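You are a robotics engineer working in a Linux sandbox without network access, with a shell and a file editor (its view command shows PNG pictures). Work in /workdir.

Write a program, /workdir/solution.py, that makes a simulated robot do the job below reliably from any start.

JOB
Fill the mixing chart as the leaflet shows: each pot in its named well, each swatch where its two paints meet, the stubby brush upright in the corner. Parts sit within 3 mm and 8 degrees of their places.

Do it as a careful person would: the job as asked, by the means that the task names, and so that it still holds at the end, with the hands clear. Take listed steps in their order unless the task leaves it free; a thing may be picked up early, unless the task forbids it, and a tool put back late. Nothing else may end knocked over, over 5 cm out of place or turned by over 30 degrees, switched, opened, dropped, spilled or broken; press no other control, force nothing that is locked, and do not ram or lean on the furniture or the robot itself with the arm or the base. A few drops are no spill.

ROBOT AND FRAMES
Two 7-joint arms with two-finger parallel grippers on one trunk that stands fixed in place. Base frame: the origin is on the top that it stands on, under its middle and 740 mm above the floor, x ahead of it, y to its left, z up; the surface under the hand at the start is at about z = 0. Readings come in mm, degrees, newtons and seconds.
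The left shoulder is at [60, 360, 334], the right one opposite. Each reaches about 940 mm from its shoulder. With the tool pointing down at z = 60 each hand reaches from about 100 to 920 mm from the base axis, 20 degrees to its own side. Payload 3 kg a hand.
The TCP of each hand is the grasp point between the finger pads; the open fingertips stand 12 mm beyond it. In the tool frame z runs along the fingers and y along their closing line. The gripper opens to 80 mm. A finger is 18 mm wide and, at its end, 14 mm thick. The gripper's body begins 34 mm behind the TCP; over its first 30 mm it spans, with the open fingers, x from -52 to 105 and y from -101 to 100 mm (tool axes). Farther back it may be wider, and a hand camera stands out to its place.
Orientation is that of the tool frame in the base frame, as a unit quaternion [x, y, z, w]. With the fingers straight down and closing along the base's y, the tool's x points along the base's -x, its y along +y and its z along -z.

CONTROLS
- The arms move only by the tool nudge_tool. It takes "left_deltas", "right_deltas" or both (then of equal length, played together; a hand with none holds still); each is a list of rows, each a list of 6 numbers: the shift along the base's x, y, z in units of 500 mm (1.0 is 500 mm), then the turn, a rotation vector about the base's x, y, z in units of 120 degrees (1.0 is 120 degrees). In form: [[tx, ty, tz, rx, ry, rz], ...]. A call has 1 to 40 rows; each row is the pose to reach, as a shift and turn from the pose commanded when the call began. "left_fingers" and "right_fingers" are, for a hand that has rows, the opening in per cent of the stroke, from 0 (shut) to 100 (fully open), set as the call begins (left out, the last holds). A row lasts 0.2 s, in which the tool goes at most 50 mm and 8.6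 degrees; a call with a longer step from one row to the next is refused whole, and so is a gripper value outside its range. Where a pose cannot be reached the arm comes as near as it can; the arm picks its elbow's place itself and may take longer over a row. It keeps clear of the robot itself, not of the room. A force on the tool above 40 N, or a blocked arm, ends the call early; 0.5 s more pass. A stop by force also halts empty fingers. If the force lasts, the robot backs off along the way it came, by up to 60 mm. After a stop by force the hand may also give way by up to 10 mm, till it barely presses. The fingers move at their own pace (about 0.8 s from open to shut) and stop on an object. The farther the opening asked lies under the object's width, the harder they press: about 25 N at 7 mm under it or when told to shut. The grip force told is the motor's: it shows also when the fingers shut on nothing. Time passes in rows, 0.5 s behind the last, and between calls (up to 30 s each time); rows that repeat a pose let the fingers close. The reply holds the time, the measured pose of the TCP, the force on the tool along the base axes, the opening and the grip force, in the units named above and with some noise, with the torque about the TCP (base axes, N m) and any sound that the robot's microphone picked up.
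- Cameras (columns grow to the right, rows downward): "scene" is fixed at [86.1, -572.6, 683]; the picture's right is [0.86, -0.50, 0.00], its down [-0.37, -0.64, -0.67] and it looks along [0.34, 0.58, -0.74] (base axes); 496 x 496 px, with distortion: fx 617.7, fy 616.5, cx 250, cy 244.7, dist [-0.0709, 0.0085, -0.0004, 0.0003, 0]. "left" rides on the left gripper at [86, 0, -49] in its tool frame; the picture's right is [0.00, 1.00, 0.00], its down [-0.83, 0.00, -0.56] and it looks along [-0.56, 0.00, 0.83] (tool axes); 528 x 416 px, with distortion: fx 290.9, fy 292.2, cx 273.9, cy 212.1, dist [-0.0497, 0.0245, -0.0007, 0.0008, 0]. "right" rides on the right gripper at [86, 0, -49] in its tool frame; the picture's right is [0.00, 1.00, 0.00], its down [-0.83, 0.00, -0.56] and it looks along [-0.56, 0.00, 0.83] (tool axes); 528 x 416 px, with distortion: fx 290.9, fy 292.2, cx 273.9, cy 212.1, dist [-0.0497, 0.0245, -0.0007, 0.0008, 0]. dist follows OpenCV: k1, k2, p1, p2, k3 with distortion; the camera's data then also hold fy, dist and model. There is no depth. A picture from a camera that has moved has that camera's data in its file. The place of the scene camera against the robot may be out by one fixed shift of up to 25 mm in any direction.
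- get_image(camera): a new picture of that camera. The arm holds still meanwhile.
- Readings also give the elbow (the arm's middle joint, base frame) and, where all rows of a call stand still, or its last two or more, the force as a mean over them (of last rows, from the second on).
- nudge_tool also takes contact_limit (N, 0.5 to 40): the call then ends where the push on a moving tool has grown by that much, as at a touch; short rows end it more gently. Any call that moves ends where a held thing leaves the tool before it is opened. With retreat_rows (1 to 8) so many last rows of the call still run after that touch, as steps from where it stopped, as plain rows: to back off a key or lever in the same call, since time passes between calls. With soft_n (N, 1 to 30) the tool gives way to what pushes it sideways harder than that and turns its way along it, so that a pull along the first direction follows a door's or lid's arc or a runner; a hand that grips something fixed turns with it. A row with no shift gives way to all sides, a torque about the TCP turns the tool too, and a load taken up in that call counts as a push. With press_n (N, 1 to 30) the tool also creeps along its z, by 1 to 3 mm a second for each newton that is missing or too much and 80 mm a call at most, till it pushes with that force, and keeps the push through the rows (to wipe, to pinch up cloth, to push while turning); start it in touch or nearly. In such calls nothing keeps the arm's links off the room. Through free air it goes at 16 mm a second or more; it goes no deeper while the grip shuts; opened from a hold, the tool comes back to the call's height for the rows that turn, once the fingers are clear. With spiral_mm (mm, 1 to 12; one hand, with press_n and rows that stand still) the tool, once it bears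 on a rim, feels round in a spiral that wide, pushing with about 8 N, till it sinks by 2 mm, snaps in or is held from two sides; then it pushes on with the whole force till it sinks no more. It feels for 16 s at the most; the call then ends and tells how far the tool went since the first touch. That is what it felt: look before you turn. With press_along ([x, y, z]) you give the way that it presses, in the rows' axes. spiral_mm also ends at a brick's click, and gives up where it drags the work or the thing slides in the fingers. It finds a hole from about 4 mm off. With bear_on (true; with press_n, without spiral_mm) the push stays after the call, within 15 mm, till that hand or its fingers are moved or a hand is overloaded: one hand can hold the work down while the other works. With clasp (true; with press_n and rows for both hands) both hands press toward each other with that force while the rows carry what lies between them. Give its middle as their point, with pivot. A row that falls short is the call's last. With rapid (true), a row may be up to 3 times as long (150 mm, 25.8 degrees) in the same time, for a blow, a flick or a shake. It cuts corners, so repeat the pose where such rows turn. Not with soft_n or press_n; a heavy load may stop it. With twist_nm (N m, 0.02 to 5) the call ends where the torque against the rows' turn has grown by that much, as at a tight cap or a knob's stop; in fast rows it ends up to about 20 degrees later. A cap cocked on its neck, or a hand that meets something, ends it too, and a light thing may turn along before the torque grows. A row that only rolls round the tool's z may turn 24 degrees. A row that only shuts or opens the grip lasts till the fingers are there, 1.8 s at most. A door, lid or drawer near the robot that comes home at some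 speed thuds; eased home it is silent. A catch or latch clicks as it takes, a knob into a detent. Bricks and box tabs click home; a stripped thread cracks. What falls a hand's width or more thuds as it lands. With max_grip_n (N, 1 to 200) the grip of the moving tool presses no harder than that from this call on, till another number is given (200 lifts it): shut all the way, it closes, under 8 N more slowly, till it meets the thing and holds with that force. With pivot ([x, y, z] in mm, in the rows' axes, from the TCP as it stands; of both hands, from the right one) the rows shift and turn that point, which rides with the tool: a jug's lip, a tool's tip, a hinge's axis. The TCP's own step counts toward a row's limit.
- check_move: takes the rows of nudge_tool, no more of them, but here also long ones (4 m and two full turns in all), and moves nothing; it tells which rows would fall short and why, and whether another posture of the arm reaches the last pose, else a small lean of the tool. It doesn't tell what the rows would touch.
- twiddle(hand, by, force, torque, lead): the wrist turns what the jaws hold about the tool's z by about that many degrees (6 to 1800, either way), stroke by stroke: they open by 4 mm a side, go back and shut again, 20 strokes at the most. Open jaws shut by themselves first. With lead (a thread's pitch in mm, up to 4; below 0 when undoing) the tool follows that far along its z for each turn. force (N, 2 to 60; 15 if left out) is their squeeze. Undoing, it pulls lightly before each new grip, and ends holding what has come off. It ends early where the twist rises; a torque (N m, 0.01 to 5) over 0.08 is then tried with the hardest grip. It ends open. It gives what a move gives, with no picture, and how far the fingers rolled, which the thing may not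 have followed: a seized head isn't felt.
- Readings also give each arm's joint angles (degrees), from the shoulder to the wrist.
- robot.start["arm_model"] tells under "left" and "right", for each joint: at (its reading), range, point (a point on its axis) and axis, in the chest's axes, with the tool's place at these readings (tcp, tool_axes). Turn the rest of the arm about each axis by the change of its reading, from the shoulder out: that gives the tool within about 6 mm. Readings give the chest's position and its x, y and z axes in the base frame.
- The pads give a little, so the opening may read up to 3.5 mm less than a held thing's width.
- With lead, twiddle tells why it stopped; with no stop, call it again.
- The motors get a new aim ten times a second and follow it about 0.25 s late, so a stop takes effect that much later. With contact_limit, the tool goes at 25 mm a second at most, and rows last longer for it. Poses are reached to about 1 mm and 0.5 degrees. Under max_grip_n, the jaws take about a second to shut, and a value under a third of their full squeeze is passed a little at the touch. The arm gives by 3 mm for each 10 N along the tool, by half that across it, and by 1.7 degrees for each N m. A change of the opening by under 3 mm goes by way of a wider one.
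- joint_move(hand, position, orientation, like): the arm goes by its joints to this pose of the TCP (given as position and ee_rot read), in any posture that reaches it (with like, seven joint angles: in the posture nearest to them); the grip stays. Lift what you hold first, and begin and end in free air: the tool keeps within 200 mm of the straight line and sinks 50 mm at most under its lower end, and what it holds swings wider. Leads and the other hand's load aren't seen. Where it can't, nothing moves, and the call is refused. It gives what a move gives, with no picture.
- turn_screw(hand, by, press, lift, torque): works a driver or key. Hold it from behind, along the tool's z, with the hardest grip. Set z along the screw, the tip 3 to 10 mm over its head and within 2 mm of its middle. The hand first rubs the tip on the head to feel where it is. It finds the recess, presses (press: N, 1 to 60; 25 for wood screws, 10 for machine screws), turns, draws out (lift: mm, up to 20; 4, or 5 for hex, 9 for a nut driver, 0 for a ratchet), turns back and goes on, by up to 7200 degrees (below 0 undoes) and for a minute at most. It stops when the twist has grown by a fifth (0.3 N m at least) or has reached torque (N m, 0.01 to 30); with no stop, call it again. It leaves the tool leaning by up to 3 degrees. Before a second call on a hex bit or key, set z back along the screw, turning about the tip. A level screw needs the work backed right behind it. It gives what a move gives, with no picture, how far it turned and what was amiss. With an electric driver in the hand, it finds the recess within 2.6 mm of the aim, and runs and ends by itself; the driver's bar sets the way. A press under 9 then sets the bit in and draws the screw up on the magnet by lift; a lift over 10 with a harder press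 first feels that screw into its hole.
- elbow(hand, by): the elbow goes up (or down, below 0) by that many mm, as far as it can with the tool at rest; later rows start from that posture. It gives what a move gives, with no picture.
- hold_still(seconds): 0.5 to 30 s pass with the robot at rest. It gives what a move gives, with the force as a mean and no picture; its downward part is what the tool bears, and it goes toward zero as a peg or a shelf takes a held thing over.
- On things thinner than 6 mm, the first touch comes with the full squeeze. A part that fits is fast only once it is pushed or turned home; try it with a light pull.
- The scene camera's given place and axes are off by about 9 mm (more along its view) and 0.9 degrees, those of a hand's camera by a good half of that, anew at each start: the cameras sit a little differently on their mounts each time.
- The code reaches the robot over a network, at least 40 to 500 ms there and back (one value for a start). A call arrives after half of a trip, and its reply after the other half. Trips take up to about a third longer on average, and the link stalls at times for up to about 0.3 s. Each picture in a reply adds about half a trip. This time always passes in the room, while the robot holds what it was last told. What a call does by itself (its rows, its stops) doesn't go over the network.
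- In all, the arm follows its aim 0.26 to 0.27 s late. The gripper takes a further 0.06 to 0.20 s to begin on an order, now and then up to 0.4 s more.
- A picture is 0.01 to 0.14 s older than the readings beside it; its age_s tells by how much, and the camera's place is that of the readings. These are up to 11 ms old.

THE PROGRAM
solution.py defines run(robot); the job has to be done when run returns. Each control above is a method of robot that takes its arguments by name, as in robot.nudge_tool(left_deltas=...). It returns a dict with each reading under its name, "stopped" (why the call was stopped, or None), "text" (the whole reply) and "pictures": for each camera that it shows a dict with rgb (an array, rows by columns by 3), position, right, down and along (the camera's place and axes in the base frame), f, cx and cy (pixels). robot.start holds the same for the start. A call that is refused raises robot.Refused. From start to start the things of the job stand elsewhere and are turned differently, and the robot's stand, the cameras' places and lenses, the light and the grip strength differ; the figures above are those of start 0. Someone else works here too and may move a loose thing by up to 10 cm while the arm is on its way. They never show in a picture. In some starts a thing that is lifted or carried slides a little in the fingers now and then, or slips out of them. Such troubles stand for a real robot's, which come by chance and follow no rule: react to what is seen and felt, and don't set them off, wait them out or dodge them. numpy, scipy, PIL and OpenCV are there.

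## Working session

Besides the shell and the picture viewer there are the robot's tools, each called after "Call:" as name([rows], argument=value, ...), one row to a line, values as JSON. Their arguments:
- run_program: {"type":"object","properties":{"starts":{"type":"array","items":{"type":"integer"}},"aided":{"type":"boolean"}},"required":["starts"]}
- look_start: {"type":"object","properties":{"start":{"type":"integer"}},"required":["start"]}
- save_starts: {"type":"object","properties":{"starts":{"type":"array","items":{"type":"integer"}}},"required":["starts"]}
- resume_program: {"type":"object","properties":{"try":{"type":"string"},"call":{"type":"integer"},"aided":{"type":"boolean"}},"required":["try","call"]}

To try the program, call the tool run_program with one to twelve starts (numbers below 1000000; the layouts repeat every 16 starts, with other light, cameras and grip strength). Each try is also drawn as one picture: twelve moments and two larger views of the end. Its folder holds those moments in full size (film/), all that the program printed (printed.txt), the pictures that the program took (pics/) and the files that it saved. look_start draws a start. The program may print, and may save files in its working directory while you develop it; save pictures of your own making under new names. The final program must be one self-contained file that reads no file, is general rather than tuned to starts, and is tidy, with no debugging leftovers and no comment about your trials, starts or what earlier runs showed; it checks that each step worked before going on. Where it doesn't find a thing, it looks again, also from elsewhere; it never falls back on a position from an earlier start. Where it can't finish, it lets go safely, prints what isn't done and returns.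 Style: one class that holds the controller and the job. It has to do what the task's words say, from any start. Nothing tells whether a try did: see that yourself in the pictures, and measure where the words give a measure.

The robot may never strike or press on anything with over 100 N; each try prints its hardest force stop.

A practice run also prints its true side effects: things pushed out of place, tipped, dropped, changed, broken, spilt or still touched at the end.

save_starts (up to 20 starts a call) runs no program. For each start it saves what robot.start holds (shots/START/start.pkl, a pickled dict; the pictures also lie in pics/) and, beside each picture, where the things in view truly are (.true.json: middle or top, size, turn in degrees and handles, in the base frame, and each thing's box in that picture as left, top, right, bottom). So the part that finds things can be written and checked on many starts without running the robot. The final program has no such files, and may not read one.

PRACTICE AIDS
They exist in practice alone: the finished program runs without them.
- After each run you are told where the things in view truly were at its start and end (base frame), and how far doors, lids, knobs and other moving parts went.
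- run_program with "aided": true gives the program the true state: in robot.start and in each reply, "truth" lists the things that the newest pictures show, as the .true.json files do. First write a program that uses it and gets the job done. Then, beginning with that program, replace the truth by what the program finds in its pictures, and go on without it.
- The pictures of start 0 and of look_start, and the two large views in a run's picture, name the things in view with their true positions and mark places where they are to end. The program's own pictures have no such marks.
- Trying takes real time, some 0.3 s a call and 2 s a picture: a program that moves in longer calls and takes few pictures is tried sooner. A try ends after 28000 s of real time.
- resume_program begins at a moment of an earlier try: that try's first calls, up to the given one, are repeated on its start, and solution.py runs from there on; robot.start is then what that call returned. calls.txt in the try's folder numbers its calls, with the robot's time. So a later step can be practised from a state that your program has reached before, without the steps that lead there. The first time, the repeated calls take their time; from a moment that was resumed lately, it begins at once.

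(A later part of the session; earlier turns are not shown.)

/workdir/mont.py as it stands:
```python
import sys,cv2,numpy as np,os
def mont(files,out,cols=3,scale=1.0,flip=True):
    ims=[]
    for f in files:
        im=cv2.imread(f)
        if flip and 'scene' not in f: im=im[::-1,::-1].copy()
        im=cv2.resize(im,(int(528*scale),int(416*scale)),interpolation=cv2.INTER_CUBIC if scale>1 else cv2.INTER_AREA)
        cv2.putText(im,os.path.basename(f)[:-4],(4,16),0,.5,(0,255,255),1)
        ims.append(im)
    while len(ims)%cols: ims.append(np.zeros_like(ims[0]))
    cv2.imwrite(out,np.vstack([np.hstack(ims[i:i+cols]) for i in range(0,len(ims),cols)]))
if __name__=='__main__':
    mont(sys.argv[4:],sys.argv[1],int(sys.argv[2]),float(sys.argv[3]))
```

View /workdir/pics/m.png

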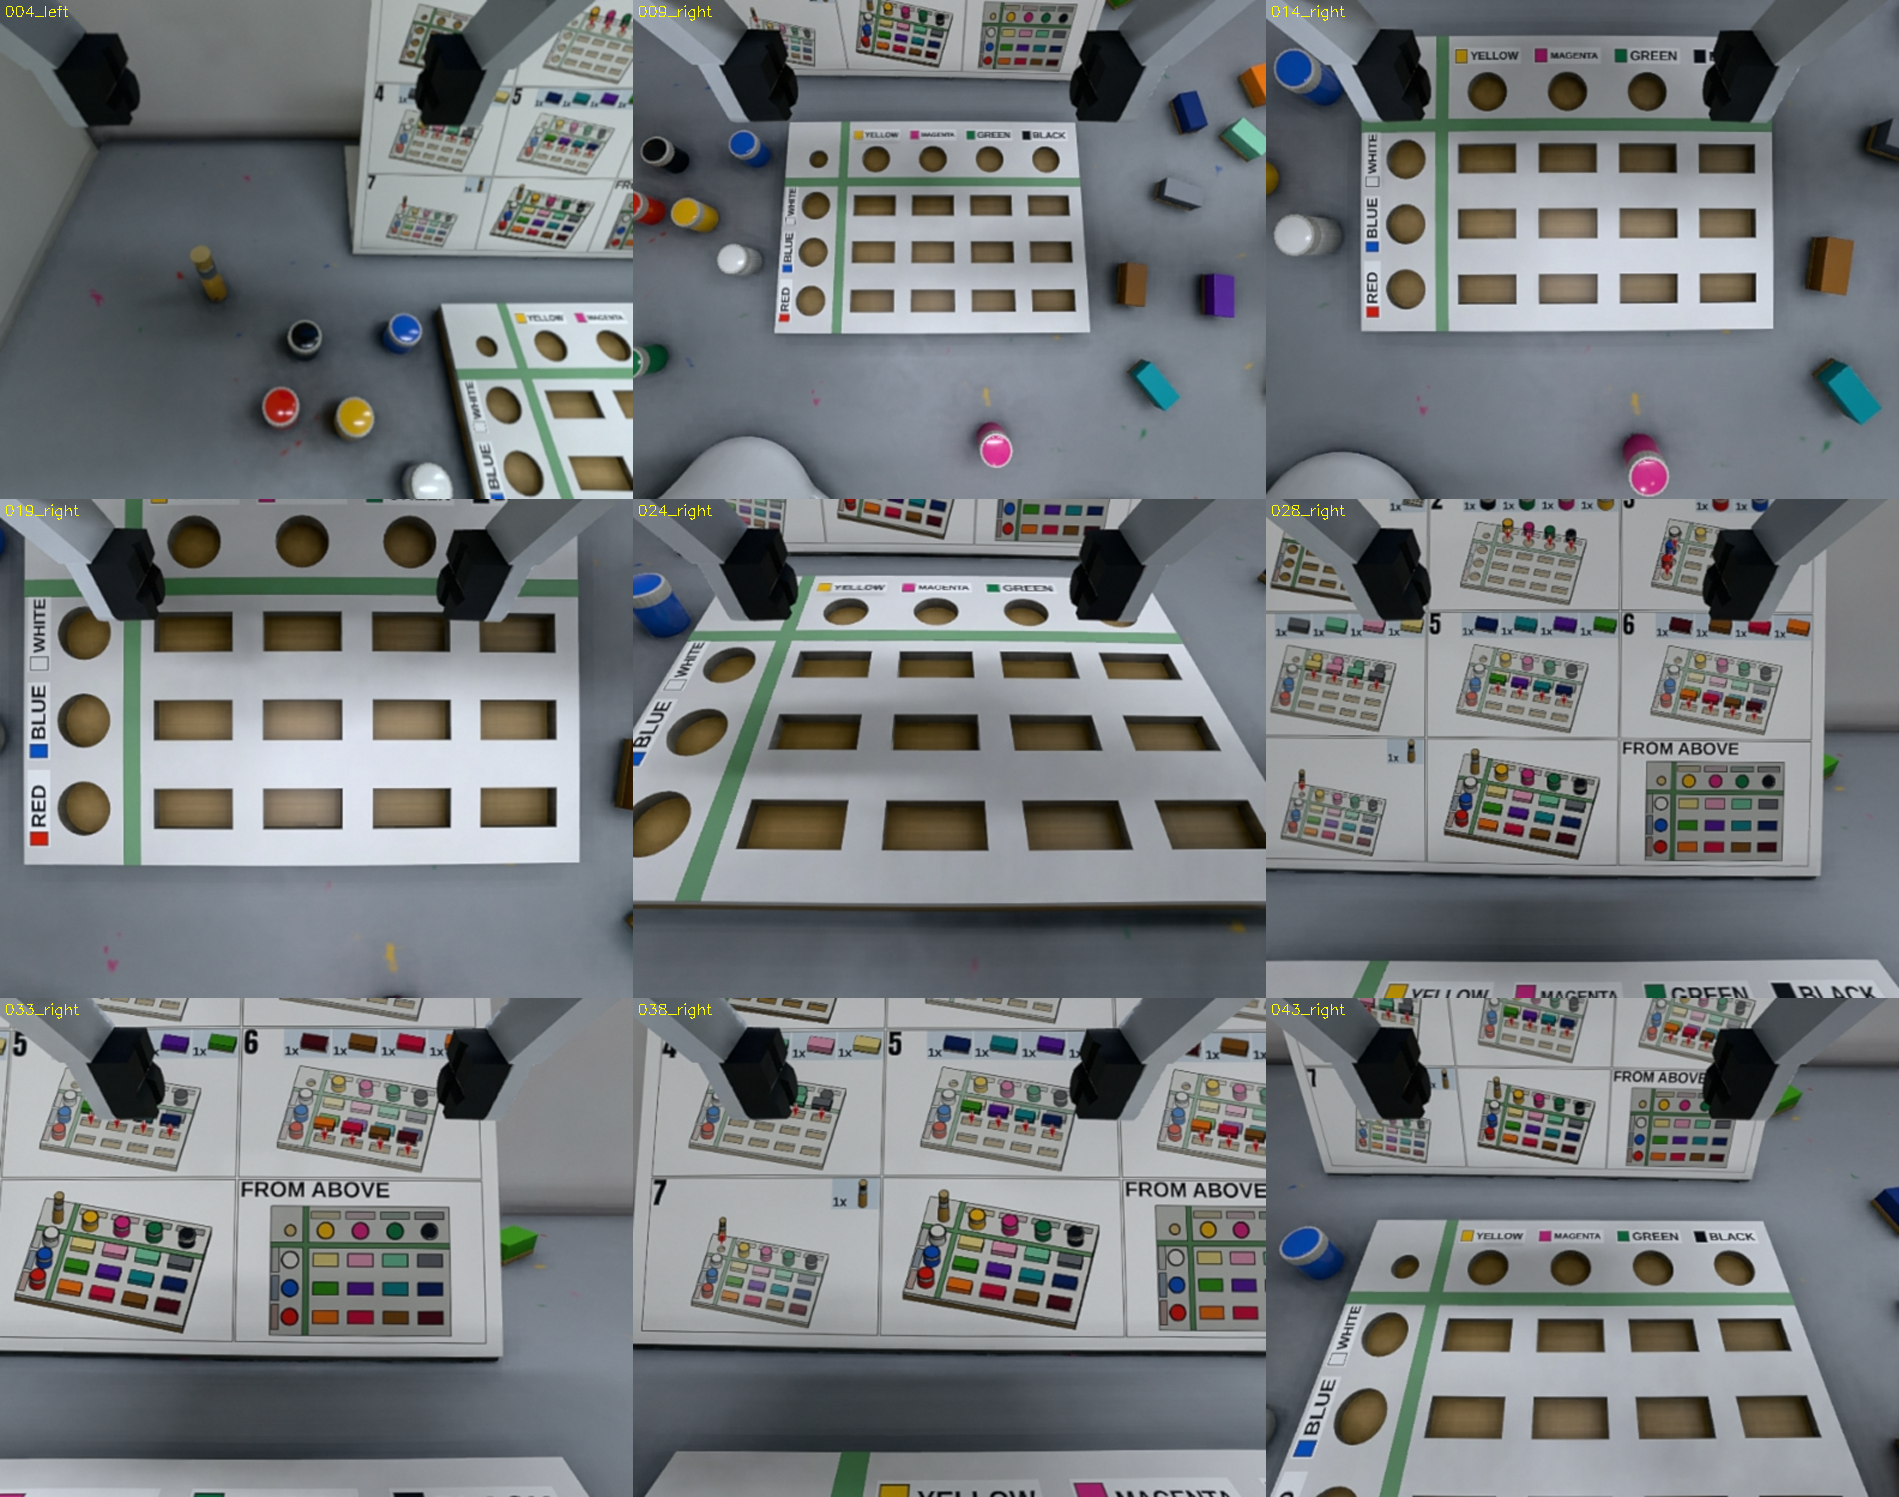

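View /workdir/pics/m2.png

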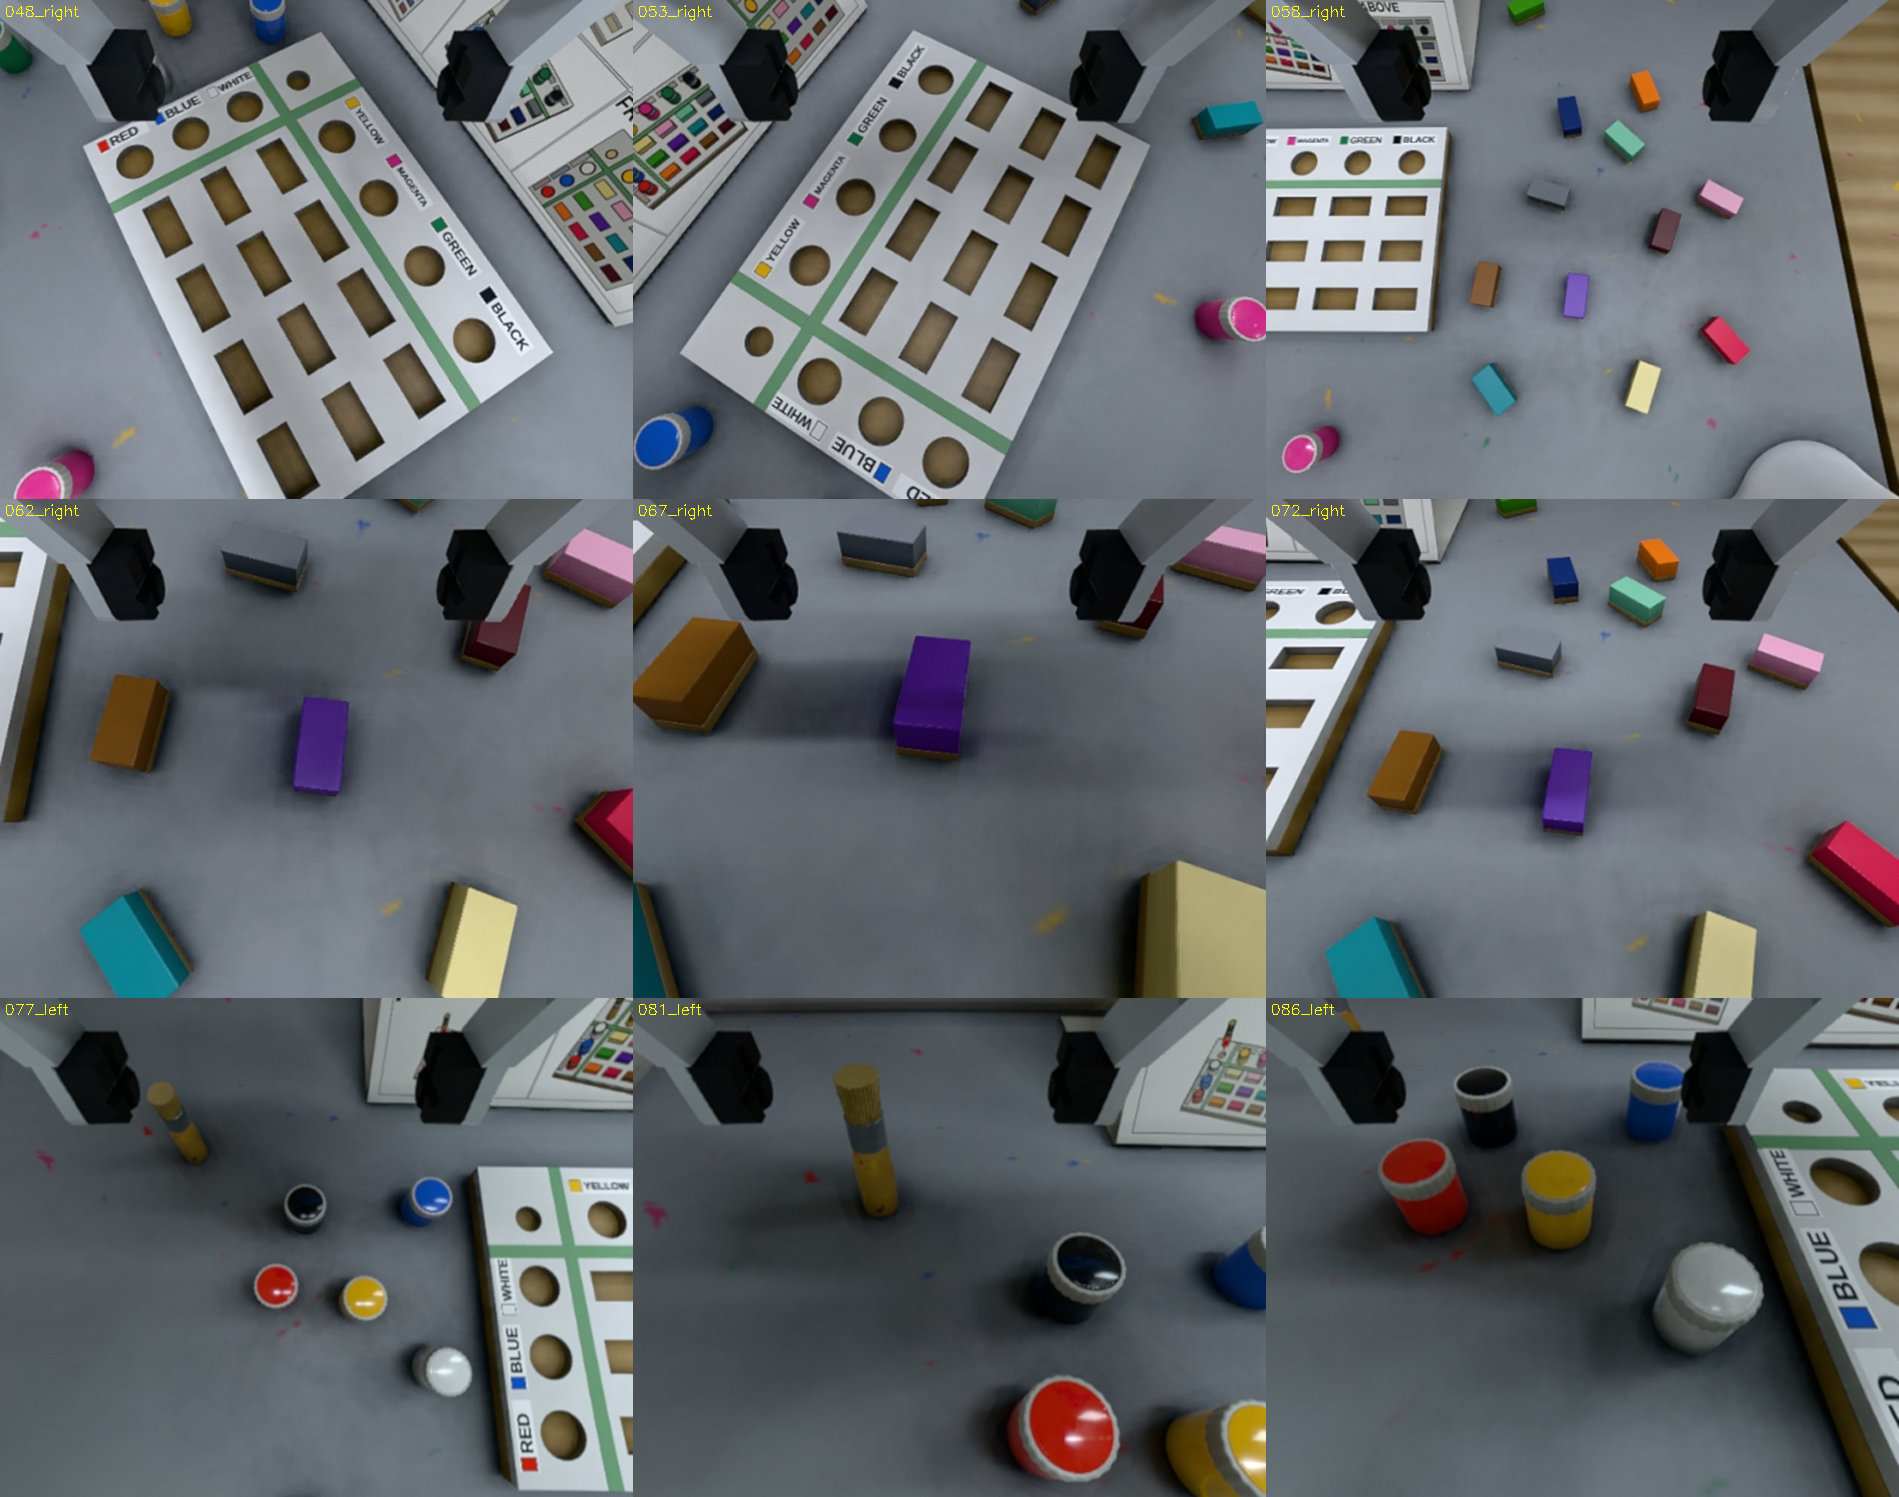

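```bash
cd /workdir; mkdir -p dev; cat > dev/base.py <<'EOF'
import numpy as np, cv2, pickle
from scipy.spatial.transform import Rotation as Rot
class View:
    def __init__(s,pic,fix=np.zeros(6)):
        s.pic=pic; s.rgb=pic['rgb']
        A=np.array([pic['right'],pic['down'],pic['along']]).T
        s.R0=Rot.from_matrix(A).as_matrix(); s.p0=np.array(pic['position'],float)
        s.f=np.array([pic['f'],pic['fy']]); s.c=np.array([pic['cx'],pic['cy']]); s.d=np.array(pic['dist'])
        s.set(fix)
    def set(s,fix):
        s.R=s.R0@Rot.from_rotvec(fix[3:],degrees=True).as_matrix(); s.p=s.p0+s.R0@fix[:3]
    def proj(s,P):
        q=(np.asarray(P,float)-s.p)@s.R
        x=q[...,0]/q[...,2]; y=q[...,1]/q[...,2]; r=x*x+y*y
        k=1+s.d[0]*r+s.d[1]*r*r
        return np.stack([x*k+2*s.d[2]*x*y+s.d[3]*(r+2*x*x), y*k+s.d[2]*(r+2*y*y)+2*s.d[3]*x*y],-1)*s.f+s.c
    def ray(s,uv):
        K=np.array([[s.f[0],0,s.c[0]],[0,s.f[1],s.c[1]],[0,0,1]])
        n=cv2.undistortPoints(np.asarray(uv,float).reshape(-1,1,2),K,s.d).reshape(-1,2)
        return np.c_[n,np.ones(len(n))]@s.R.T
    def hit(s,uv,z):
        r=s.ray(uv); return s.p+r*((z-s.p[2])/r[:,2])[:,None]
    def sample(s,P,img=None):
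        uv=s.proj(P).astype(np.float32)
        return cv2.remap(s.rgb if img is None else img,uv[...,0],uv[...,1],cv2.INTER_CUBIC)
EOF
python3 - <<'EOF'
import sys; sys.path.insert(0,'/workdir/dev')
from base import *
log=pickle.load(open('/workdir/runs/004_start0/log.pkl','rb'))
for h,r,im in log:
    for t in im['truth']:
        if 'pot' not in t['name'] and 'swatch' not in t['name']: print(t)
h,r,im=log[2]
print({k:v for k,v in im['pictures']['right'].items() if k!='rgb'}, r['right_position'], r['right_ee_rot'])
V=View(im['pictures']['right'])
u,v=np.meshgrid(np.arange(-180,180,.25),np.arange(130,-130,-.25))
P=np.stack([351+v,170-u,22+0*u],-1)
I=V.sample(P)
for k in range(-180,180,20):
    cv2.line(I,((k+180)*4,0),((k+180)*4,15),(255,0,0)); cv2.putText(I,str(k),((k+180)*4,28),0,.4,(255,255,0))
for k in range(-120,130,20):
    cv2.line(I,(0,(130-k)*4),(15,(130-k)*4),(255,0,0)); cv2.putText(I,str(k),(16,(130-k)*4),0,.4,(255,255,0))
cv2.imwrite('/workdir/pics/r.png',I[:,:,::-1])
EOF
```

```text
{'position': array([303.8, 170.1, 290.1]), 'right': array([ 0.0046,  1.    , -0.0042]), 'down': array([ 1.    , -0.0046,  0.0041]), 'along': array([ 0.0041, -0.0042, -1.    ]), 'f': 290.9, 'cx': 273.9, 'cy': 212.1, 'fy': 292.2, 'dist': array([-0.0497,  0.0245, -0.0007,  0.0008,  0.    ]), 'model': 'radial', 'age_s': 0.083} [347.7, 170.3, 200.7] [0.002, 0.956, -0.001, -0.292]
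```

View /workdir/pics/r.png

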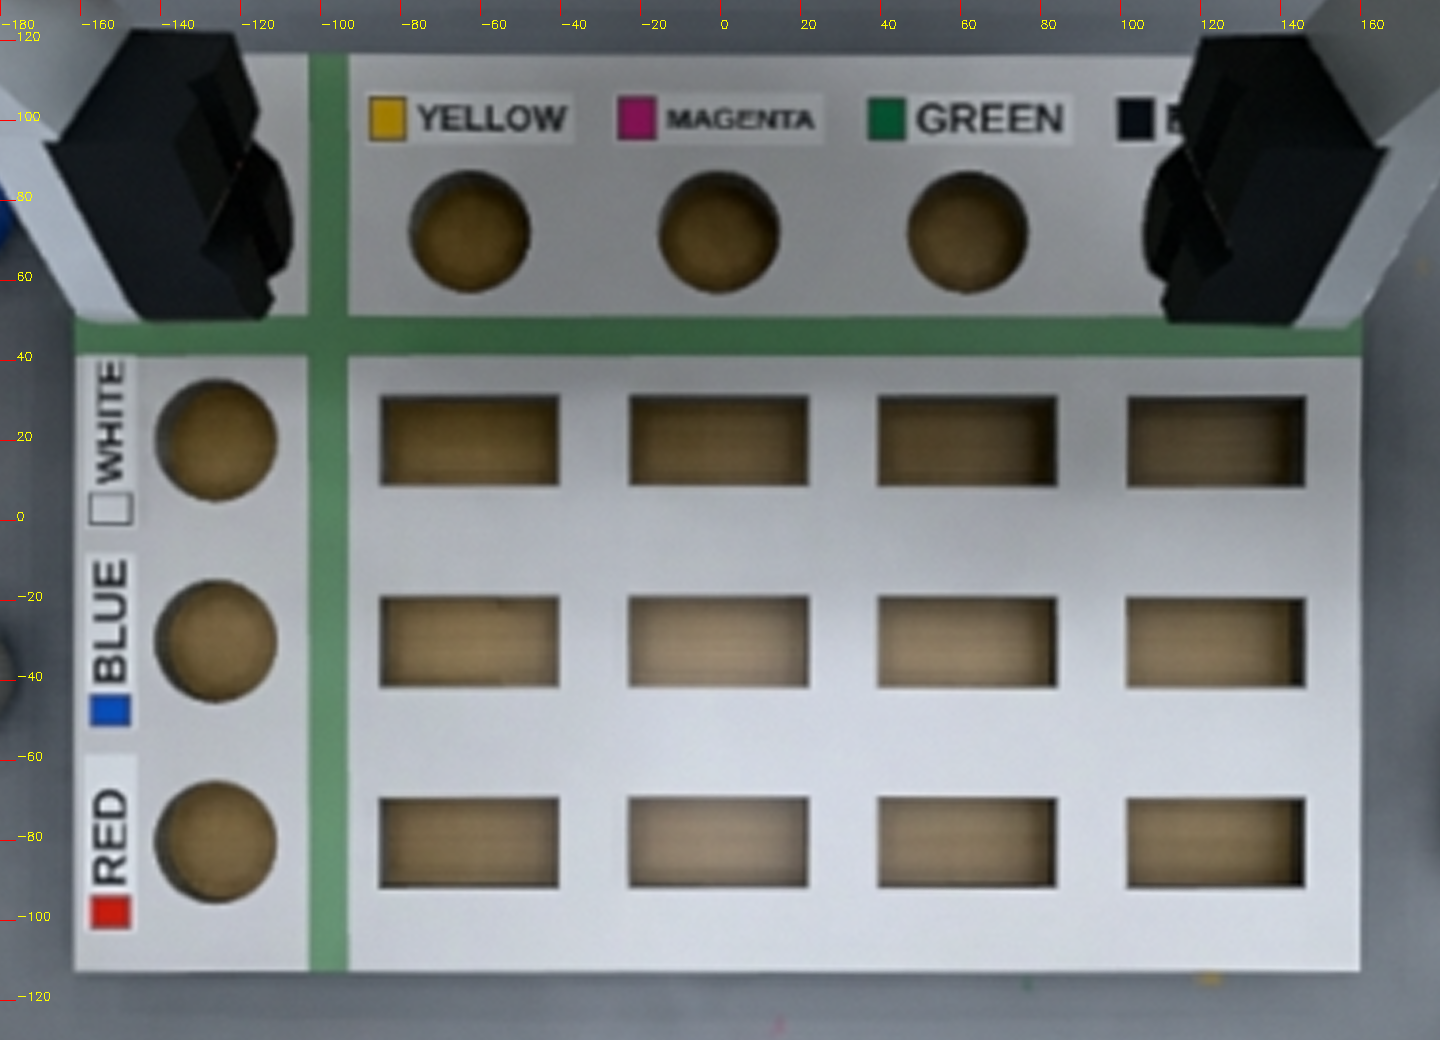

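```bash
cd /workdir; cat > dev/ba.py <<'EOF'
import sys; sys.path.insert(0,'/workdir/dev')
from base import *
from scipy.optimize import least_squares
from scipy.ndimage import map_coordinates, gaussian_filter
log=pickle.load(open('/workdir/runs/004_start0/log.pkl','rb'))
names='bx by yaw z W H pu pv su sv dw u0 v0 uw vw db ub vb'.split()
g0=np.array([351,170,-90,22,322,230,62,50,45,23,31,-62,20,-125,72,20,-125,72.])
def model(g):
    bx,by,yaw,z,W,H,pu,pv,su,sv,dw,u0,v0,uw,vw,db,ub,vb=g
    P=[];N=[];K=[]
    def rect(c,a,b,k,n,sg=1):
        for t in np.linspace(-.4,.4,n):
            for s in(-1,1):
                P.append((c[0]+t*a,c[1]+s*b/2));N.append((0,s*sg));K.append(k)
                P.append((c[0]+s*a/2,c[1]+t*b));N.append((s*sg,0));K.append(k)
    def circ(c,d,k):
        for t in np.linspace(0,2*np.pi,24,endpoint=False):
            P.append((c[0]+d/2*np.cos(t),c[1]+d/2*np.sin(t)));N.append((np.cos(t),np.sin(t)));K.append(k)
    for i in range(4):
        for j in range(3): rect((u0+pu*i,v0-pv*j),su,sv,0,6)
        circ((u0+pu*i,vw),dw,1)
    for j in range(3): circ((uw,v0-pv*j),dw,1)
    circ((ub,vb),db,2)
    rect((0,0),W,H,3,25,-1)
    P=np.array(P);N=np.array(N);c,s=np.cos(np.radians(yaw)),np.sin(np.radians(yaw));R=np.array([[c,-s],[s,c]])
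    return np.c_[P@R.T+[bx,by],np.full(len(P),z)],np.c_[N@R.T,np.zeros(len(P))],np.array(K)
views=[(h,View(im['pictures'][h])) for h,r,im in log]
use=[1,2,3,4,8,9,10,11,0,15]
def measure(V,P,N,rng,gam):
    G=gaussian_filter(((V.rgb[...,2]/255.)**gam),0.5)
    uv=V.proj(P); T=np.cross(N,[0,0,1]); t=V.proj(P+.1*T)-uv; n=np.c_[-t[:,1],t[:,0]]; n/=np.linalg.norm(n,axis=1)[:,None]
    n*=np.sign(((V.proj(P+.1*N)-uv)*n).sum(1))[:,None]
    s=np.arange(-rng,rng+.01,.25)
    Q=uv[:,None]+s[None,:,None]*n[:,None]
    I=map_coordinates(G,[Q[...,1],Q[...,0]],order=3)
    D=I[:,4:]-I[:,:-4]; k=D.argmax(1); ok=(k>0)&(k<D.shape[1]-1); k=np.clip(k,1,D.shape[1]-2); i=np.arange(len(k))
    a,b,c=D[i,k-1],D[i,k],D[i,k+1]; off=s[k+2]+.25*.5*(a-c)/(a-2*b+c-1e-12)
    ok&=(b>0.08*I.max(1))&(uv[:,0]>5)&(uv[:,0]<523)&(uv[:,1]>5)&(uv[:,1]<411)&~((uv[:,1]>305)&((uv[:,0]<175)|(uv[:,0]>380)))&(((P-V.p)@V.R[:,2])>20)
    return uv+off[:,None]*n,n,ok
for gam in (1,2.2):
  for intr in (0,1):
    x=np.r_[g0,np.zeros(12),np.zeros(5)]
    def setv(x):
        for h,V in views:
            V.set(x[18:24] if h=='right' else x[24:30])
            if h=='right':
                V.f=np.array([290.9,292.2])+x[30:32]*intr; V.c=np.array([273.9,212.1])+x[32:34]*intr; V.d[0]=-0.0497+x[34]*intr*.01
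    for rng in (5,4,2,1.5,1.5):
        setv(x);P,N,K=model(x[:18]); M=[measure(views[i][1],P,N,rng,gam) for i in use]
        def res(x,sep=False):
            setv(x);P,N,K=model(x[:18]);r=[]
            for i,(m,n,ok) in zip(use,M): r.append(((views[i][1].proj(P[ok])-m[ok])*n[ok]).sum(1))
            return r if sep else np.concatenate(r+[x[18:]*1e-2])
        x=least_squares(res,x,loss='cauchy',f_scale=.3).x
    print('gam',gam,'intr',intr,dict(zip(names,np.round(x[:18],2).tolist())));print(np.round(x[18:],2)); print([(len(r),round(float(np.median(abs(r))),3)) for r in res(x,True)])
EOF
python3 dev/ba.py
```

```text
gam 1 intr 0 {'bx': 351.16, 'by': 169.45, 'yaw': -90.01, 'z': 23.28, 'W': 319.8, 'H': 227.85, 'pu': 61.91, 'pv': 49.92, 'su': 44.65, 'sv': 22.69, 'dw': 30.41, 'u0': -61.87, 'v0': 17.92, 'uw': -124.81, 'vw': 69.86, 'db': 20.32, 'ub': -124.78, 'vb': 69.81}
[-0.73 -1.8   0.25 -0.08 -0.09 -0.02 -8.15 -0.84  0.6  -0.33  0.13 -0.04
  0.    0.    0.    0.    0.  ]
[(578, 0.088), (510, 0.101), (439, 0.155), (477, 0.14), (428, 0.123), (558, 0.072), (558, 0.086), (307, 0.1), (192, 0.152), (180, 0.116)]
gam 1 intr 1 {'bx': 351.16, 'by': 169.37, 'yaw': -90.0, 'z': 23.24, 'W': 319.9, 'H': 227.87, 'pu': 61.94, 'pv': 49.93, 'su': 44.68, 'sv': 22.7, 'dw': 30.42, 'u0': -61.97, 'v0': 17.94, 'uw': -124.89, 'vw': 69.87, 'db': 20.32, 'ub': -124.86, 'vb': 69.84}
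[-0.76 -1.92  0.53  0.02 -0.16 -0.02 -8.23 -0.83  0.6  -0.33  0.14 -0.04
 -0.35 -0.25 -0.42 -0.7  -0.03]
[(578, 0.084), (510, 0.093), (438, 0.115), (477, 0.116), (428, 0.132), (558, 0.07), (558, 0.072), (307, 0.103), (192, 0.169), (180, 0.127)]
gam 2.2 intr 0 {'bx': 351.13, 'by': 169.39, 'yaw': -90.01, 'z': 23.31, 'W': 319.43, 'H': 227.57, 'pu': 61.92, 'pv': 49.93, 'su': 45.16, 'sv': 23.16, 'dw': 31.0, 'u0': -61.91, 'v0': 17.98, 'uw': -124.84, 'vw': 69.91, 'db': 21.02, 'ub': -124.76, 'vb': 69.84}
[-0.72 -1.78  0.25 -0.08 -0.09 -0.02 -8.11 -0.79  0.66 -0.32  0.12 -0.04
  0.    0.    0.    0.    0.  ]
[(580, 0.118), (510, 0.103), (438, 0.147), (480, 0.138), (429, 0.123), (559, 0.071), (559, 0.083), (307, 0.134), (193, 0.07), (181, 0.076)]
gam 2.2 intr 1 {'bx': 351.13, 'by': 169.32, 'yaw': -90.0, 'z': 23.27, 'W': 319.55, 'H': 227.59, 'pu': 61.94, 'pv': 49.93, 'su': 45.17, 'sv': 23.16, 'dw': 31.0, 'u0': -62.0, 'v0': 17.99, 'uw': -124.9, 'vw': 69.91, 'db': 21.02, 'ub': -124.83, 'vb': 69.87}
[-0.78 -1.91  0.49  0.02 -0.16 -0.02 -8.16 -0.77  0.65 -0.32  0.13 -0.04
 -0.28 -0.18 -0.47 -0.7  -0.03]
[(580, 0.096), (510, 0.103), (438, 0.115), (481, 0.114), (429, 0.128), (559, 0.067), (559, 0.064), (306, 0.123), (193, 0.067), (181, 0.074)]
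```

```bash
cd /workdir; cat > solution.py <<'EOF'
import numpy as np, time, os, pickle
from scipy.spatial.transform import Rotation as Rot
DOWN=Rot.from_quat([0,1,0,0])
def run(robot):
    cmd={h:(np.array(robot.start[h+'_position']),Rot.from_quat(robot.start[h+'_ee_rot'])) for h in ('left','right')}
    log=[]; last={}
    def ori(yaw,tilt): return Rot.from_euler('z',yaw,degrees=True)*Rot.from_euler('y',tilt,degrees=True)*DOWN
    def show(h,r,p,R):
        Rm=Rot.from_quat(r[h+'_ee_rot']); last['r']=r
        print('   t',r['t'],'err',np.round(np.array(r[h+'_position'])-p,1),np.round((Rm*R.inv()).as_rotvec(degrees=True),2),r[h+'_joint angles'],r[h+'_contact_force'],r[h+'_width'],r[h+'_grip_force'],r['stopped'])
    def go(h,p,yaw=0,tilt=0,off=np.zeros(3),step=45,hold=0,**k):
        R=ori(yaw,tilt)
        p0,R0=cmd[h]
        d=np.array(p,float)+off-p0; w=(R*R0.inv()).as_rotvec(degrees=True)
        n=int(max(1,np.ceil(np.linalg.norm(d)/step),np.ceil(np.linalg.norm(w)/8)))
        rows=[list(d*(i+1)/n/500)+list(w*(i+1)/n/120) for i in range(n)]
        rows+=[rows[-1]]*hold
        r=robot.nudge_tool(**{h+'_deltas':rows},**k)
        cmd[h]=(np.array(p,float)+off,R)
        print('go',h,p,yaw,tilt,np.round(off,1),k,end=''); show(h,r,p,R)
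        return np.array(r[h+'_position'])-p
    def fine(h,p,yaw,tilt=0,off=np.zeros(3),n=4,**k):
        for i in range(n):
            e=go(h,p,yaw,tilt,off,hold=1,**k); off=off-e
        return off+e
    def pic(h):
        im=robot.get_image(camera=h); log.append((h,dict(last['r']),dict(im)))
    go('left',[400,480,330]); pic('left')
    go('left',[400,480,400],-30,-20); pic('left')
    go('right',[400,-100,400],30,-20); pic('right')
    go('right',[400,100,400],0,-20); pic('right')
    go('right',[400,-200,200],60,-30); pic('right')
    go('right',[273,-138,80],-7,right_fingers=55); 
    off=fine('right',[273,-138,45],-7); pic('right')
    off=fine('right',[273,-138,22],-7,off=off,n=2,step=10); pic('right')
    go('right',[273,-138,22],-7,off=off,hold=4,right_fingers=0); pic('right')
    go('right',[273,-138,80],-7); pic('right')
    go('right',[351-32,169.4,80],90); pic('right')
    off=fine('right',[351-32,169.4,55],90); pic('right')
    off=fine('right',[351-32,169.4,48],90,off=off); pic('right')
    for z in (45,42,39,36,33):
        e=go('right',[351-32,169.4,z],90,off=off,step=3,contact_limit=6)
        if last['r']['stopped']: print(last['r']['text']); break
    pic('right')
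    r=robot.nudge_tool(right_deltas=[[0]*6]*3,right_fingers=42); show('right',r,cmd['right'][0],cmd['right'][1]); pic('right')
    r=robot.nudge_tool(right_deltas=[[0,0,.05,0,0,0],[0,0,.1,0,0,0]]); show('right',r,cmd['right'][0],cmd['right'][1]); pic('right')
    r=robot.nudge_tool(right_deltas=[[0,0,.1*i,0,0,0] for i in (1,2,3,4)]); show('right',r,cmd['right'][0],cmd['right'][1]); pic('right')
    for p,yaw,like in (([400,-200,300],0,[20,-20,0,140,0,60,20]),([400,-200,300],0,[50,-20,-30,140,-20,60,20]),([400,-200,300],170,[20,-20,0,140,0,60,-150]),([300,-200,300],0,[20,-20,0,140,0,60,20])):
        t=time.time()
        r=robot.joint_move(hand='right',position=p,orientation=list(ori(yaw,0).as_quat()),like=like); print('jm',like,time.time()-t); show('right',r,p,ori(yaw,0))
    print(r['text'])
    pickle.dump(log,open('log.pkl','wb'))
EOF
```

```text
(no output)
```

Call:
run_program(starts=[0])

```text
start 0: the program ran to its end; ended at 61 s after 50 calls; force stops 0; side effects: none; picture: runs/005_start0/film.png
truly, at the start (base frame, mm): yellow sample pot middle [359.0, 428.0, 17.0], turned -100.0 degrees; green sample pot middle [208.0, 467.0, 17.0], turned -47.0 degrees; black sample pot middle [428.0, 469.0, 17.0], turned -155.0 degrees; white sample pot middle [311.0, 374.0, 17.0], turned -149.0 degrees; blue sample pot middle [435.0, 374.0, 17.0], turned 80.0 degrees; red sample pot middle [368.0, 489.0, 17.0], turned -121.0 degrees; cream swatch middle [185.0, -203.0, 10.0], turned -21.0 degrees; pale pink swatch middle [380.0, -300.0, 10.0], turned 59.0 degrees; mint swatch middle [452.0, -195.0, 10.0], turned -137.0 degrees; grey swatch middle [386.0, -108.0, 10.0], turned -108.0 degrees; leaf green swatch middle [652.0, -74.0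, 10.0], turned 120.0 degrees; violet swatch middle [273.0, -138.0, 10.0], turned 173.0 degrees; teal swatch middle [183.0, -58.0, 10.0], turned -142.0 degrees; navy swatch middle [485.0, -132.0, 10.0], turned 10.0 degrees; orange swatch middle [521.0, -224.0, 10.0], turned -164.0 degrees; crimson swatch middle [228.0, -289.0, 10.0], turned 40.0 degrees
truly, at the end (base frame, mm): yellow sample pot middle [359.0, 428.0, 17.0], turned -100.0 degrees; magenta sample pot middle [131.0, 110.0, 17.0], turned -86.0 degrees; green sample pot middle [208.0, 467.0, 17.0], turned -47.0 degrees; black sample pot middle [428.0, 469.0, 17.0], turned -155.0 degrees; white sample pot middle [311.0, 374.0, 17.0], turned -149.0 degrees; blue sample pot middle [435.0, 374.0, 17.0], turned 80.0 degrees; red sample pot middle [368.0, 489.0, 17.0], turned -121.0 degrees; cream swatch middle [185.0, -203.0, 10.0], turned -21.0 degrees; pale pink swatch middle [380.0, -300.0, 10.0], turned 59.0 degrees; mint swatch middle [452.0, -195.0, 10.0], turned -137.0 degrees; grey swatch middle [386.0, -108.0, 10.0], turned -108.0 degrees; leaf green swatch middle [652.0, -74.0, 10.0], turned 120.0 degrees; violet swatch middle [319.0, 169.0, 28.0], turned -90.0 degrees; teal swatch middle [183.0, -58.0, 10.0], turned -142.0 degrees; navy swatch middle [485.0, -132.0, 10.0], turned 10.0 degrees; orange swatch middle [521.0, -224.0, 10.0], turned -164.0 degrees
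joint angles: [1.4, -48.0, -23.7, 152.1, -3.4, 59.4, -45.8]
left_elbow: [-125.3, 398.7, 600.3]
right_position: [318.9, 170.2, 41.0]
right_ee_rot: [0.708, -0.706, -0.001, 0.0]
right_contact_force: [-0.2, -0.3, 1.9]
right_ft_torque: [-0.02, -0.06, 0.02]
right_width: 21.4
right_grip_force: 24.0
right_joint angles: [18.7, 48.3, 45.3, 113.4, -52.7, 41.7, 6.9]
right_elbow: [302.7, -216.2, 499.3]
right joints allow a turn about the tool's z of: [180.0, -220.0]
chest position: [-0.1, 0.1, 334.0]
chest axes: [[1.0, 0.0, 0.0], [0.0, 1.0, 0.0], [0.0, 0.0, 1.0]]
stopped in row 1 (right hand): the force on the tool changed by as much as was asked; the commanded pose now lies on the row's line, as far along as the tool got
   t 43.6 err [-1.1  0.9  5.3] [0.   0.16 0.16] [18.7, 48.3, 45.4, 113.3, -52.7, 41.8, 6.9] [0.3, -0.3, 0.5] 33.2 0.1 None
   t 44.9 err [ 1.3  2.5 54. ] [0.08 0.08 0.16] [15.4, 43.3, 50.0, 114.7, -47.6, 45.1, 3.9] [0.3, 0.4, 0.5] 33.2 0.2 None
   t 46.6 err [  4.3   0.8 259. ] [0.08 0.08 0.16] [-1.5, 26.2, 72.3, 110.8, -27.9, 63.5, -8.0] [1.1, -0.7, -0.3] 33.2 0.0 None
jm [20, -20, 0, 140, 0, 60, 20] 1.1435179710388184
   t 49.6 err [-0.2  0.4  0.6] [ 0.11 -0.11  0.11] [21.7, -28.6, 3.5, 152.1, 2.1, 56.3, 23.5] [0.2, -0.7, 0.3] 33.2 0.0 None
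jm [50, -20, -30, 140, -20, 60, 20] 0.81378173828125
   t 51.1 err [ 0.2  0.2 -0.4] [ 0.   -0.11  0.23] [43.6, -29.8, -17.9, 151.9, -10.5, 56.9, 33.5] [0.6, -0.2, -0.7] 33.2 0.0 None
jm [20, -20, 0, 140, 0, 60, -150] 1.8012707233428955
   t 56.2 err [ 0.  -0.3 -0.1] [ 0.11 -0.01 -0.1 ] [24.2, -28.4, 0.9, 152.1, 0.6, 56.3, -145.2] [-0.1, -0.5, 0.9] 33.2 0.1 None
jm [20, -20, 0, 140, 0, 60, 20] 2.183627128601074
   t 61.2 err [ 0.  -0.2  0.3] [0.34 0.11 0.23] [31.5, -48.1, 2.0, 164.8, 2.0, 63.2, 31.8] [0.0, -0.3, 0.9] 33.2 0.1 None
t: 61.2
left_position: [400.3, 480.2, 399.0]
left_ee_rot: [0.255, 0.951, -0.044, 0.168]
left_contact_force: [-0.5, -0.1, -1.0]
left_ft_torque: [0.0, -0.01, 0.02]
left_width: 80.1
left_grip_force: 0.0
left_joint angles: [1.4, -48.0, -23.7, 152.1, -3.4, 59.4, -45.8]
left_elbow: [-125.3, 398.7, 600.3]
right_position: [300.0, -200.2, 300.3]
right_ee_rot: [-0.002, 1.0, 0.003, -0.001]
right_contact_force: [0.0, -0.3, 0.9]
right_ft_torque: [-0.01, 0.01, -0.01]
right_width: 33.2
right_grip_force: 0.1
right_joint angles: [31.5, -48.1, 2.0, 164.8, 2.0, 63.2, 31.8]
right_elbow: [-96.8, -453.1, 604.1]
chest position: [-0.1, 0.1, 334.0]
chest axes: [[1.0, 0.0, 0.0], [0.0, 1.0, 0.0], [0.0, 0.0, 1.0]]
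```

```bash
cd /workdir; grep "^go" runs/005_start0/printed.txt | cut -c1-260; python3 mont.py pics/m.png 4 0.9 $(ls runs/005_start0/pics/*.png | grep -v /000 )
```

```text
go left [400, 480, 330] 0 0 [0. 0. 0.] {}   t 1.9 err [ 0.3 -2.5  0.6] [-0.11 -0.23 -0.11] [-7.3, -34.3, -10.9, 151.3, -6.7, 62.5, -13.4] [-1.2, 0.2, 0.5] 80.1 0.1 None
go left [400, 480, 400] -30 -20 [0. 0. 0.] {}   t 3.9 err [ 0.3  0.2 -1. ] [ 0.1  -0.06 -0.  ] [1.4, -48.0, -23.7, 152.1, -3.3, 59.4, -45.8] [0.3, 0.1, -0.1] 80.1 0.0 None
go right [400, -100, 400] 30 -20 [0. 0. 0.] {}   t 5.8 err [-1.3 -0.3  2. ] [ 0.07 -0.25  0.01] [29.7, -35.1, 7.8, 147.9, 2.8, 46.9, 5.4] [-0.4, -0.7, 0.0] 79.9 0.0 None
go right [400, 100, 400] 0 -20 [0. 0. 0.] {}   t 7.7 err [ 1.4  0.3 -3.1] [-0.05  0.19 -0.36] [19.4, -4.5, 37.4, 116.7, -16.7, 57.2, 65.3] [0.3, -0.2, -0.1] 79.9 0.0 None
go right [400, -200, 200] 60 -30 [0. 0. 0.] {}   t 10.6 err [-0.8  0.7  1.2] [ 0.18 -0.12 -0.13] [61.1, -28.1, -43.8, 173.5, 12.9, 4.6, -55.6] [0.0, -0.4, 0.2] 79.9 0.1 None
go right [273, -138, 80] -7 0 [0. 0. 0.] {'right_fingers': 55}   t 13.6 err [ 0.1  2.9 -1.5] [-0.24 -0.1  -0.11] [-8.8, -1.3, 57.3, 171.3, 5.9, 9.6, 49.7] [0.7, -0.5, 0.0] 43.8 0.0 None
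go right [273, -138, 45] -7 0 [0. 0. 0.] {}   t 15.2 err [-0.6  1.7 -0.7] [0. 0. 0.] [9.1, 11.6, 23.4, 165.9, -52.6, 5.7, 91.5] [0.5, 0.4, -0.2] 43.8 0.0 None
go right [273, -138, 45] -7 0 [ 0.6 -1.7  0.7] {}   t 16.3 err [ 0.6 -0.5  0.2] [0. 0. 0.] [8.3, 11.3, 23.9, 166.2, -51.7, 5.7, 90.4] [-0.5, -0.5, -0.2] 43.8 0.1 None
go right [273, -138, 45] -7 0 [ 0.  -1.2  0.5] {}   t 17.4 err [-0.7 -0.6  0.2] [0. 0. 0.] [8.5, 11.2, 23.8, 166.3, -52.0, 5.6, 90.7] [0.2, 0.5, 0.1] 43.8 0.1 None
go right [273, -138, 45] -7 0 [ 0.7 -0.6  0.3] {}   t 18.4 err [ 0.5 -0.4  0.1] [0. 0. 0.] [8.3, 11.3, 23.9, 166.1, -51.7, 5.7, 90.4] [0.4, -0.3, 0.1] 43.8 0.1 None
go right [273, -138, 22] -7 0 [ 0.7 -0.6  0.3] {}   t 20.1 err [-0.1 -0.4 -0.1] [0.01 0.11 0.  ] [22.0, 17.5, 8.3, 161.7, -67.7, 2.6, 104.6] [-0.1, -0.6, -0.3] 43.8 0.1 None
go right [273, -138, 22] -7 0 [ 0.8 -0.2  0.4] {}   t 21.2 err [ 1.2  0.1 -0.4] [0.01 0.11 0.  ] [21.6, 17.5, 8.6, 161.6, -67.3, 2.7, 104.1] [0.6, 0.3, 0.1] 43.8 0.0 None
go right [273, -138, 22] -7 0 [ 0.8 -0.2  0.4] {'right_fingers': 0}   t 23.3 err [ 1.1  0.1 -0.4] [0.01 0.11 0.  ] [21.6, 17.5, 8.6, 161.6, -67.2, 2.7, 104.0] [0.0, 0.0, 0.3] 21.4 25.4 None
go right [273, -138, 80] -7 0 [0. 0. 0.] {}   t 25.1 err [-0.2  1.5 -0.6] [0. 0. 0.] [-10.1, -2.0, 59.7, 171.5, 10.3, 9.7, 46.4] [0.0, 0.3, -0.3] 21.4 25.2 None
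go right [319, 169.4, 80] 90 0 [0. 0. 0.] {}   t 28.6 err [-3.4  0.7  0.4] [-0.16  0.16 -0.16] [16.2, 43.8, 49.1, 115.2, -48.3, 44.3, 5.1] [-0.1, -0.9, -1.2] 21.4 24.4 None
go right [319, 169.4, 55] 90 0 [0. 0. 0.] {}   t 29.9 err [-1.7 -0.1  1.3] [0.08 0.08 0.16] [18.0, 46.1, 46.4, 114.5, -50.6, 42.2, 5.9] [-0.6, -0.3, -0.4] 21.4 25.4 None
go right [319, 169.4, 55] 90 0 [ 1.7  0.1 -1.3] {}   t 31.0 err [ 0.2 -0.1  0.1] [0.08 0.08 0.16] [18.0, 46.3, 46.2, 114.2, -50.7, 42.2, 5.7] [-0.2, 0.1, 0.6] 21.4 25.3 None
go right [319, 169.4, 55] 90 0 [ 1.5  0.2 -1.4] {}   t 32.1 err [ 0.9  0.8 -1.3] [0.08 0.08 0.16] [18.2, 46.6, 46.0, 113.9, -50.7, 42.2, 5.7] [0.0, 0.8, -0.4] 21.4 25.1 None
go right [319, 169.4, 55] 90 0 [ 0.6 -0.6 -0.1] {}   t 33.2 err [-0.4  0.2  0.9] [0.08 0.08 0.16] [18.1, 46.2, 46.3, 114.2, -50.6, 42.3, 5.8] [0.1, 0.0, 0.2] 21.4 24.6 None
go right [319, 169.4, 48] 90 0 [ 0.6 -0.6 -0.1] {}   t 34.5 err [-0.8  0.6  0.1] [0.08 0.08 0.16] [18.0, 47.6, 46.2, 113.7, -52.2, 42.3, 6.7] [-0.5, -0.6, -0.1] 21.4 25.4 None
go right [319, 169.4, 48] 90 0 [ 1.4 -1.2 -0.2] {}   t 35.5 err [0.1 0.3 0.2] [0.08 0.08 0.16] [17.9, 47.6, 46.2, 113.8, -52.2, 42.3, 6.6] [0.0, 0.2, 0.3] 21.4 24.3 None
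go right [319, 169.4, 48] 90 0 [ 1.3 -1.5 -0.4] {}   t 36.6 err [ 0.3 -1.4  0. ] [0.08 0.08 0.16] [17.7, 47.5, 46.2, 114.0, -52.2, 42.1, 6.5] [0.2, -0.1, -0.4] 21.4 24.8 None
go right [319, 169.4, 48] 90 0 [ 1.  -0.1 -0.4] {}   t 37.7 err [-0.2  0.2 -0.2] [0.08 0.08 0.16] [18.0, 47.6, 46.2, 113.7, -52.2, 42.2, 6.6] [-0.1, -0.5, -0.8] 21.4 24.6 None
go right [319, 169.4, 45] 90 0 [ 1.  -0.1 -0.4] {'contact_limit': 6}   t 38.8 err [0.1 0.2 0.2] [0.08 0.08 0.16] [18.2, 47.9, 45.9, 113.6, -52.4, 42.1, 6.7] [-0.1, 0.0, -0.3] 21.4 25.1 None
go right [319, 169.4, 42] 90 0 [ 1.  -0.1 -0.4] {'contact_limit': 6}   t 39.7 err [0.3 0.1 1.5] [-0.08  0.08  0.08] [18.4, 48.1, 45.7, 113.4, -52.5, 42.2, 6.8] [-0.5, -0.8, 3.5] 21.4 25.3 None
go right [319, 169.4, 39] 90 0 [ 1.  -0.1 -0.4] {'contact_limit': 6}   t 40.6 err [0.3 0.6 3.2] [-0.   -0.    0.16] [18.6, 48.2, 45.5, 113.3, -52.7, 41.9, 6.9] [1.0, 0.9, 7.0] 21.4 25.1 None
go right [319, 169.4, 36] 90 0 [ 1.  -0.1 -0.4] {'contact_limit': 6}   t 41.7 err [-0.1  0.8  5. ] [0.08 0.08 0.16] [18.7, 48.3, 45.3, 113.4, -52.7, 41.7, 6.9] [-0.2, -0.3, 1.9] 21.4 24.0 stopped in row 1 (right hand): the force on the tool changed by as much 
```

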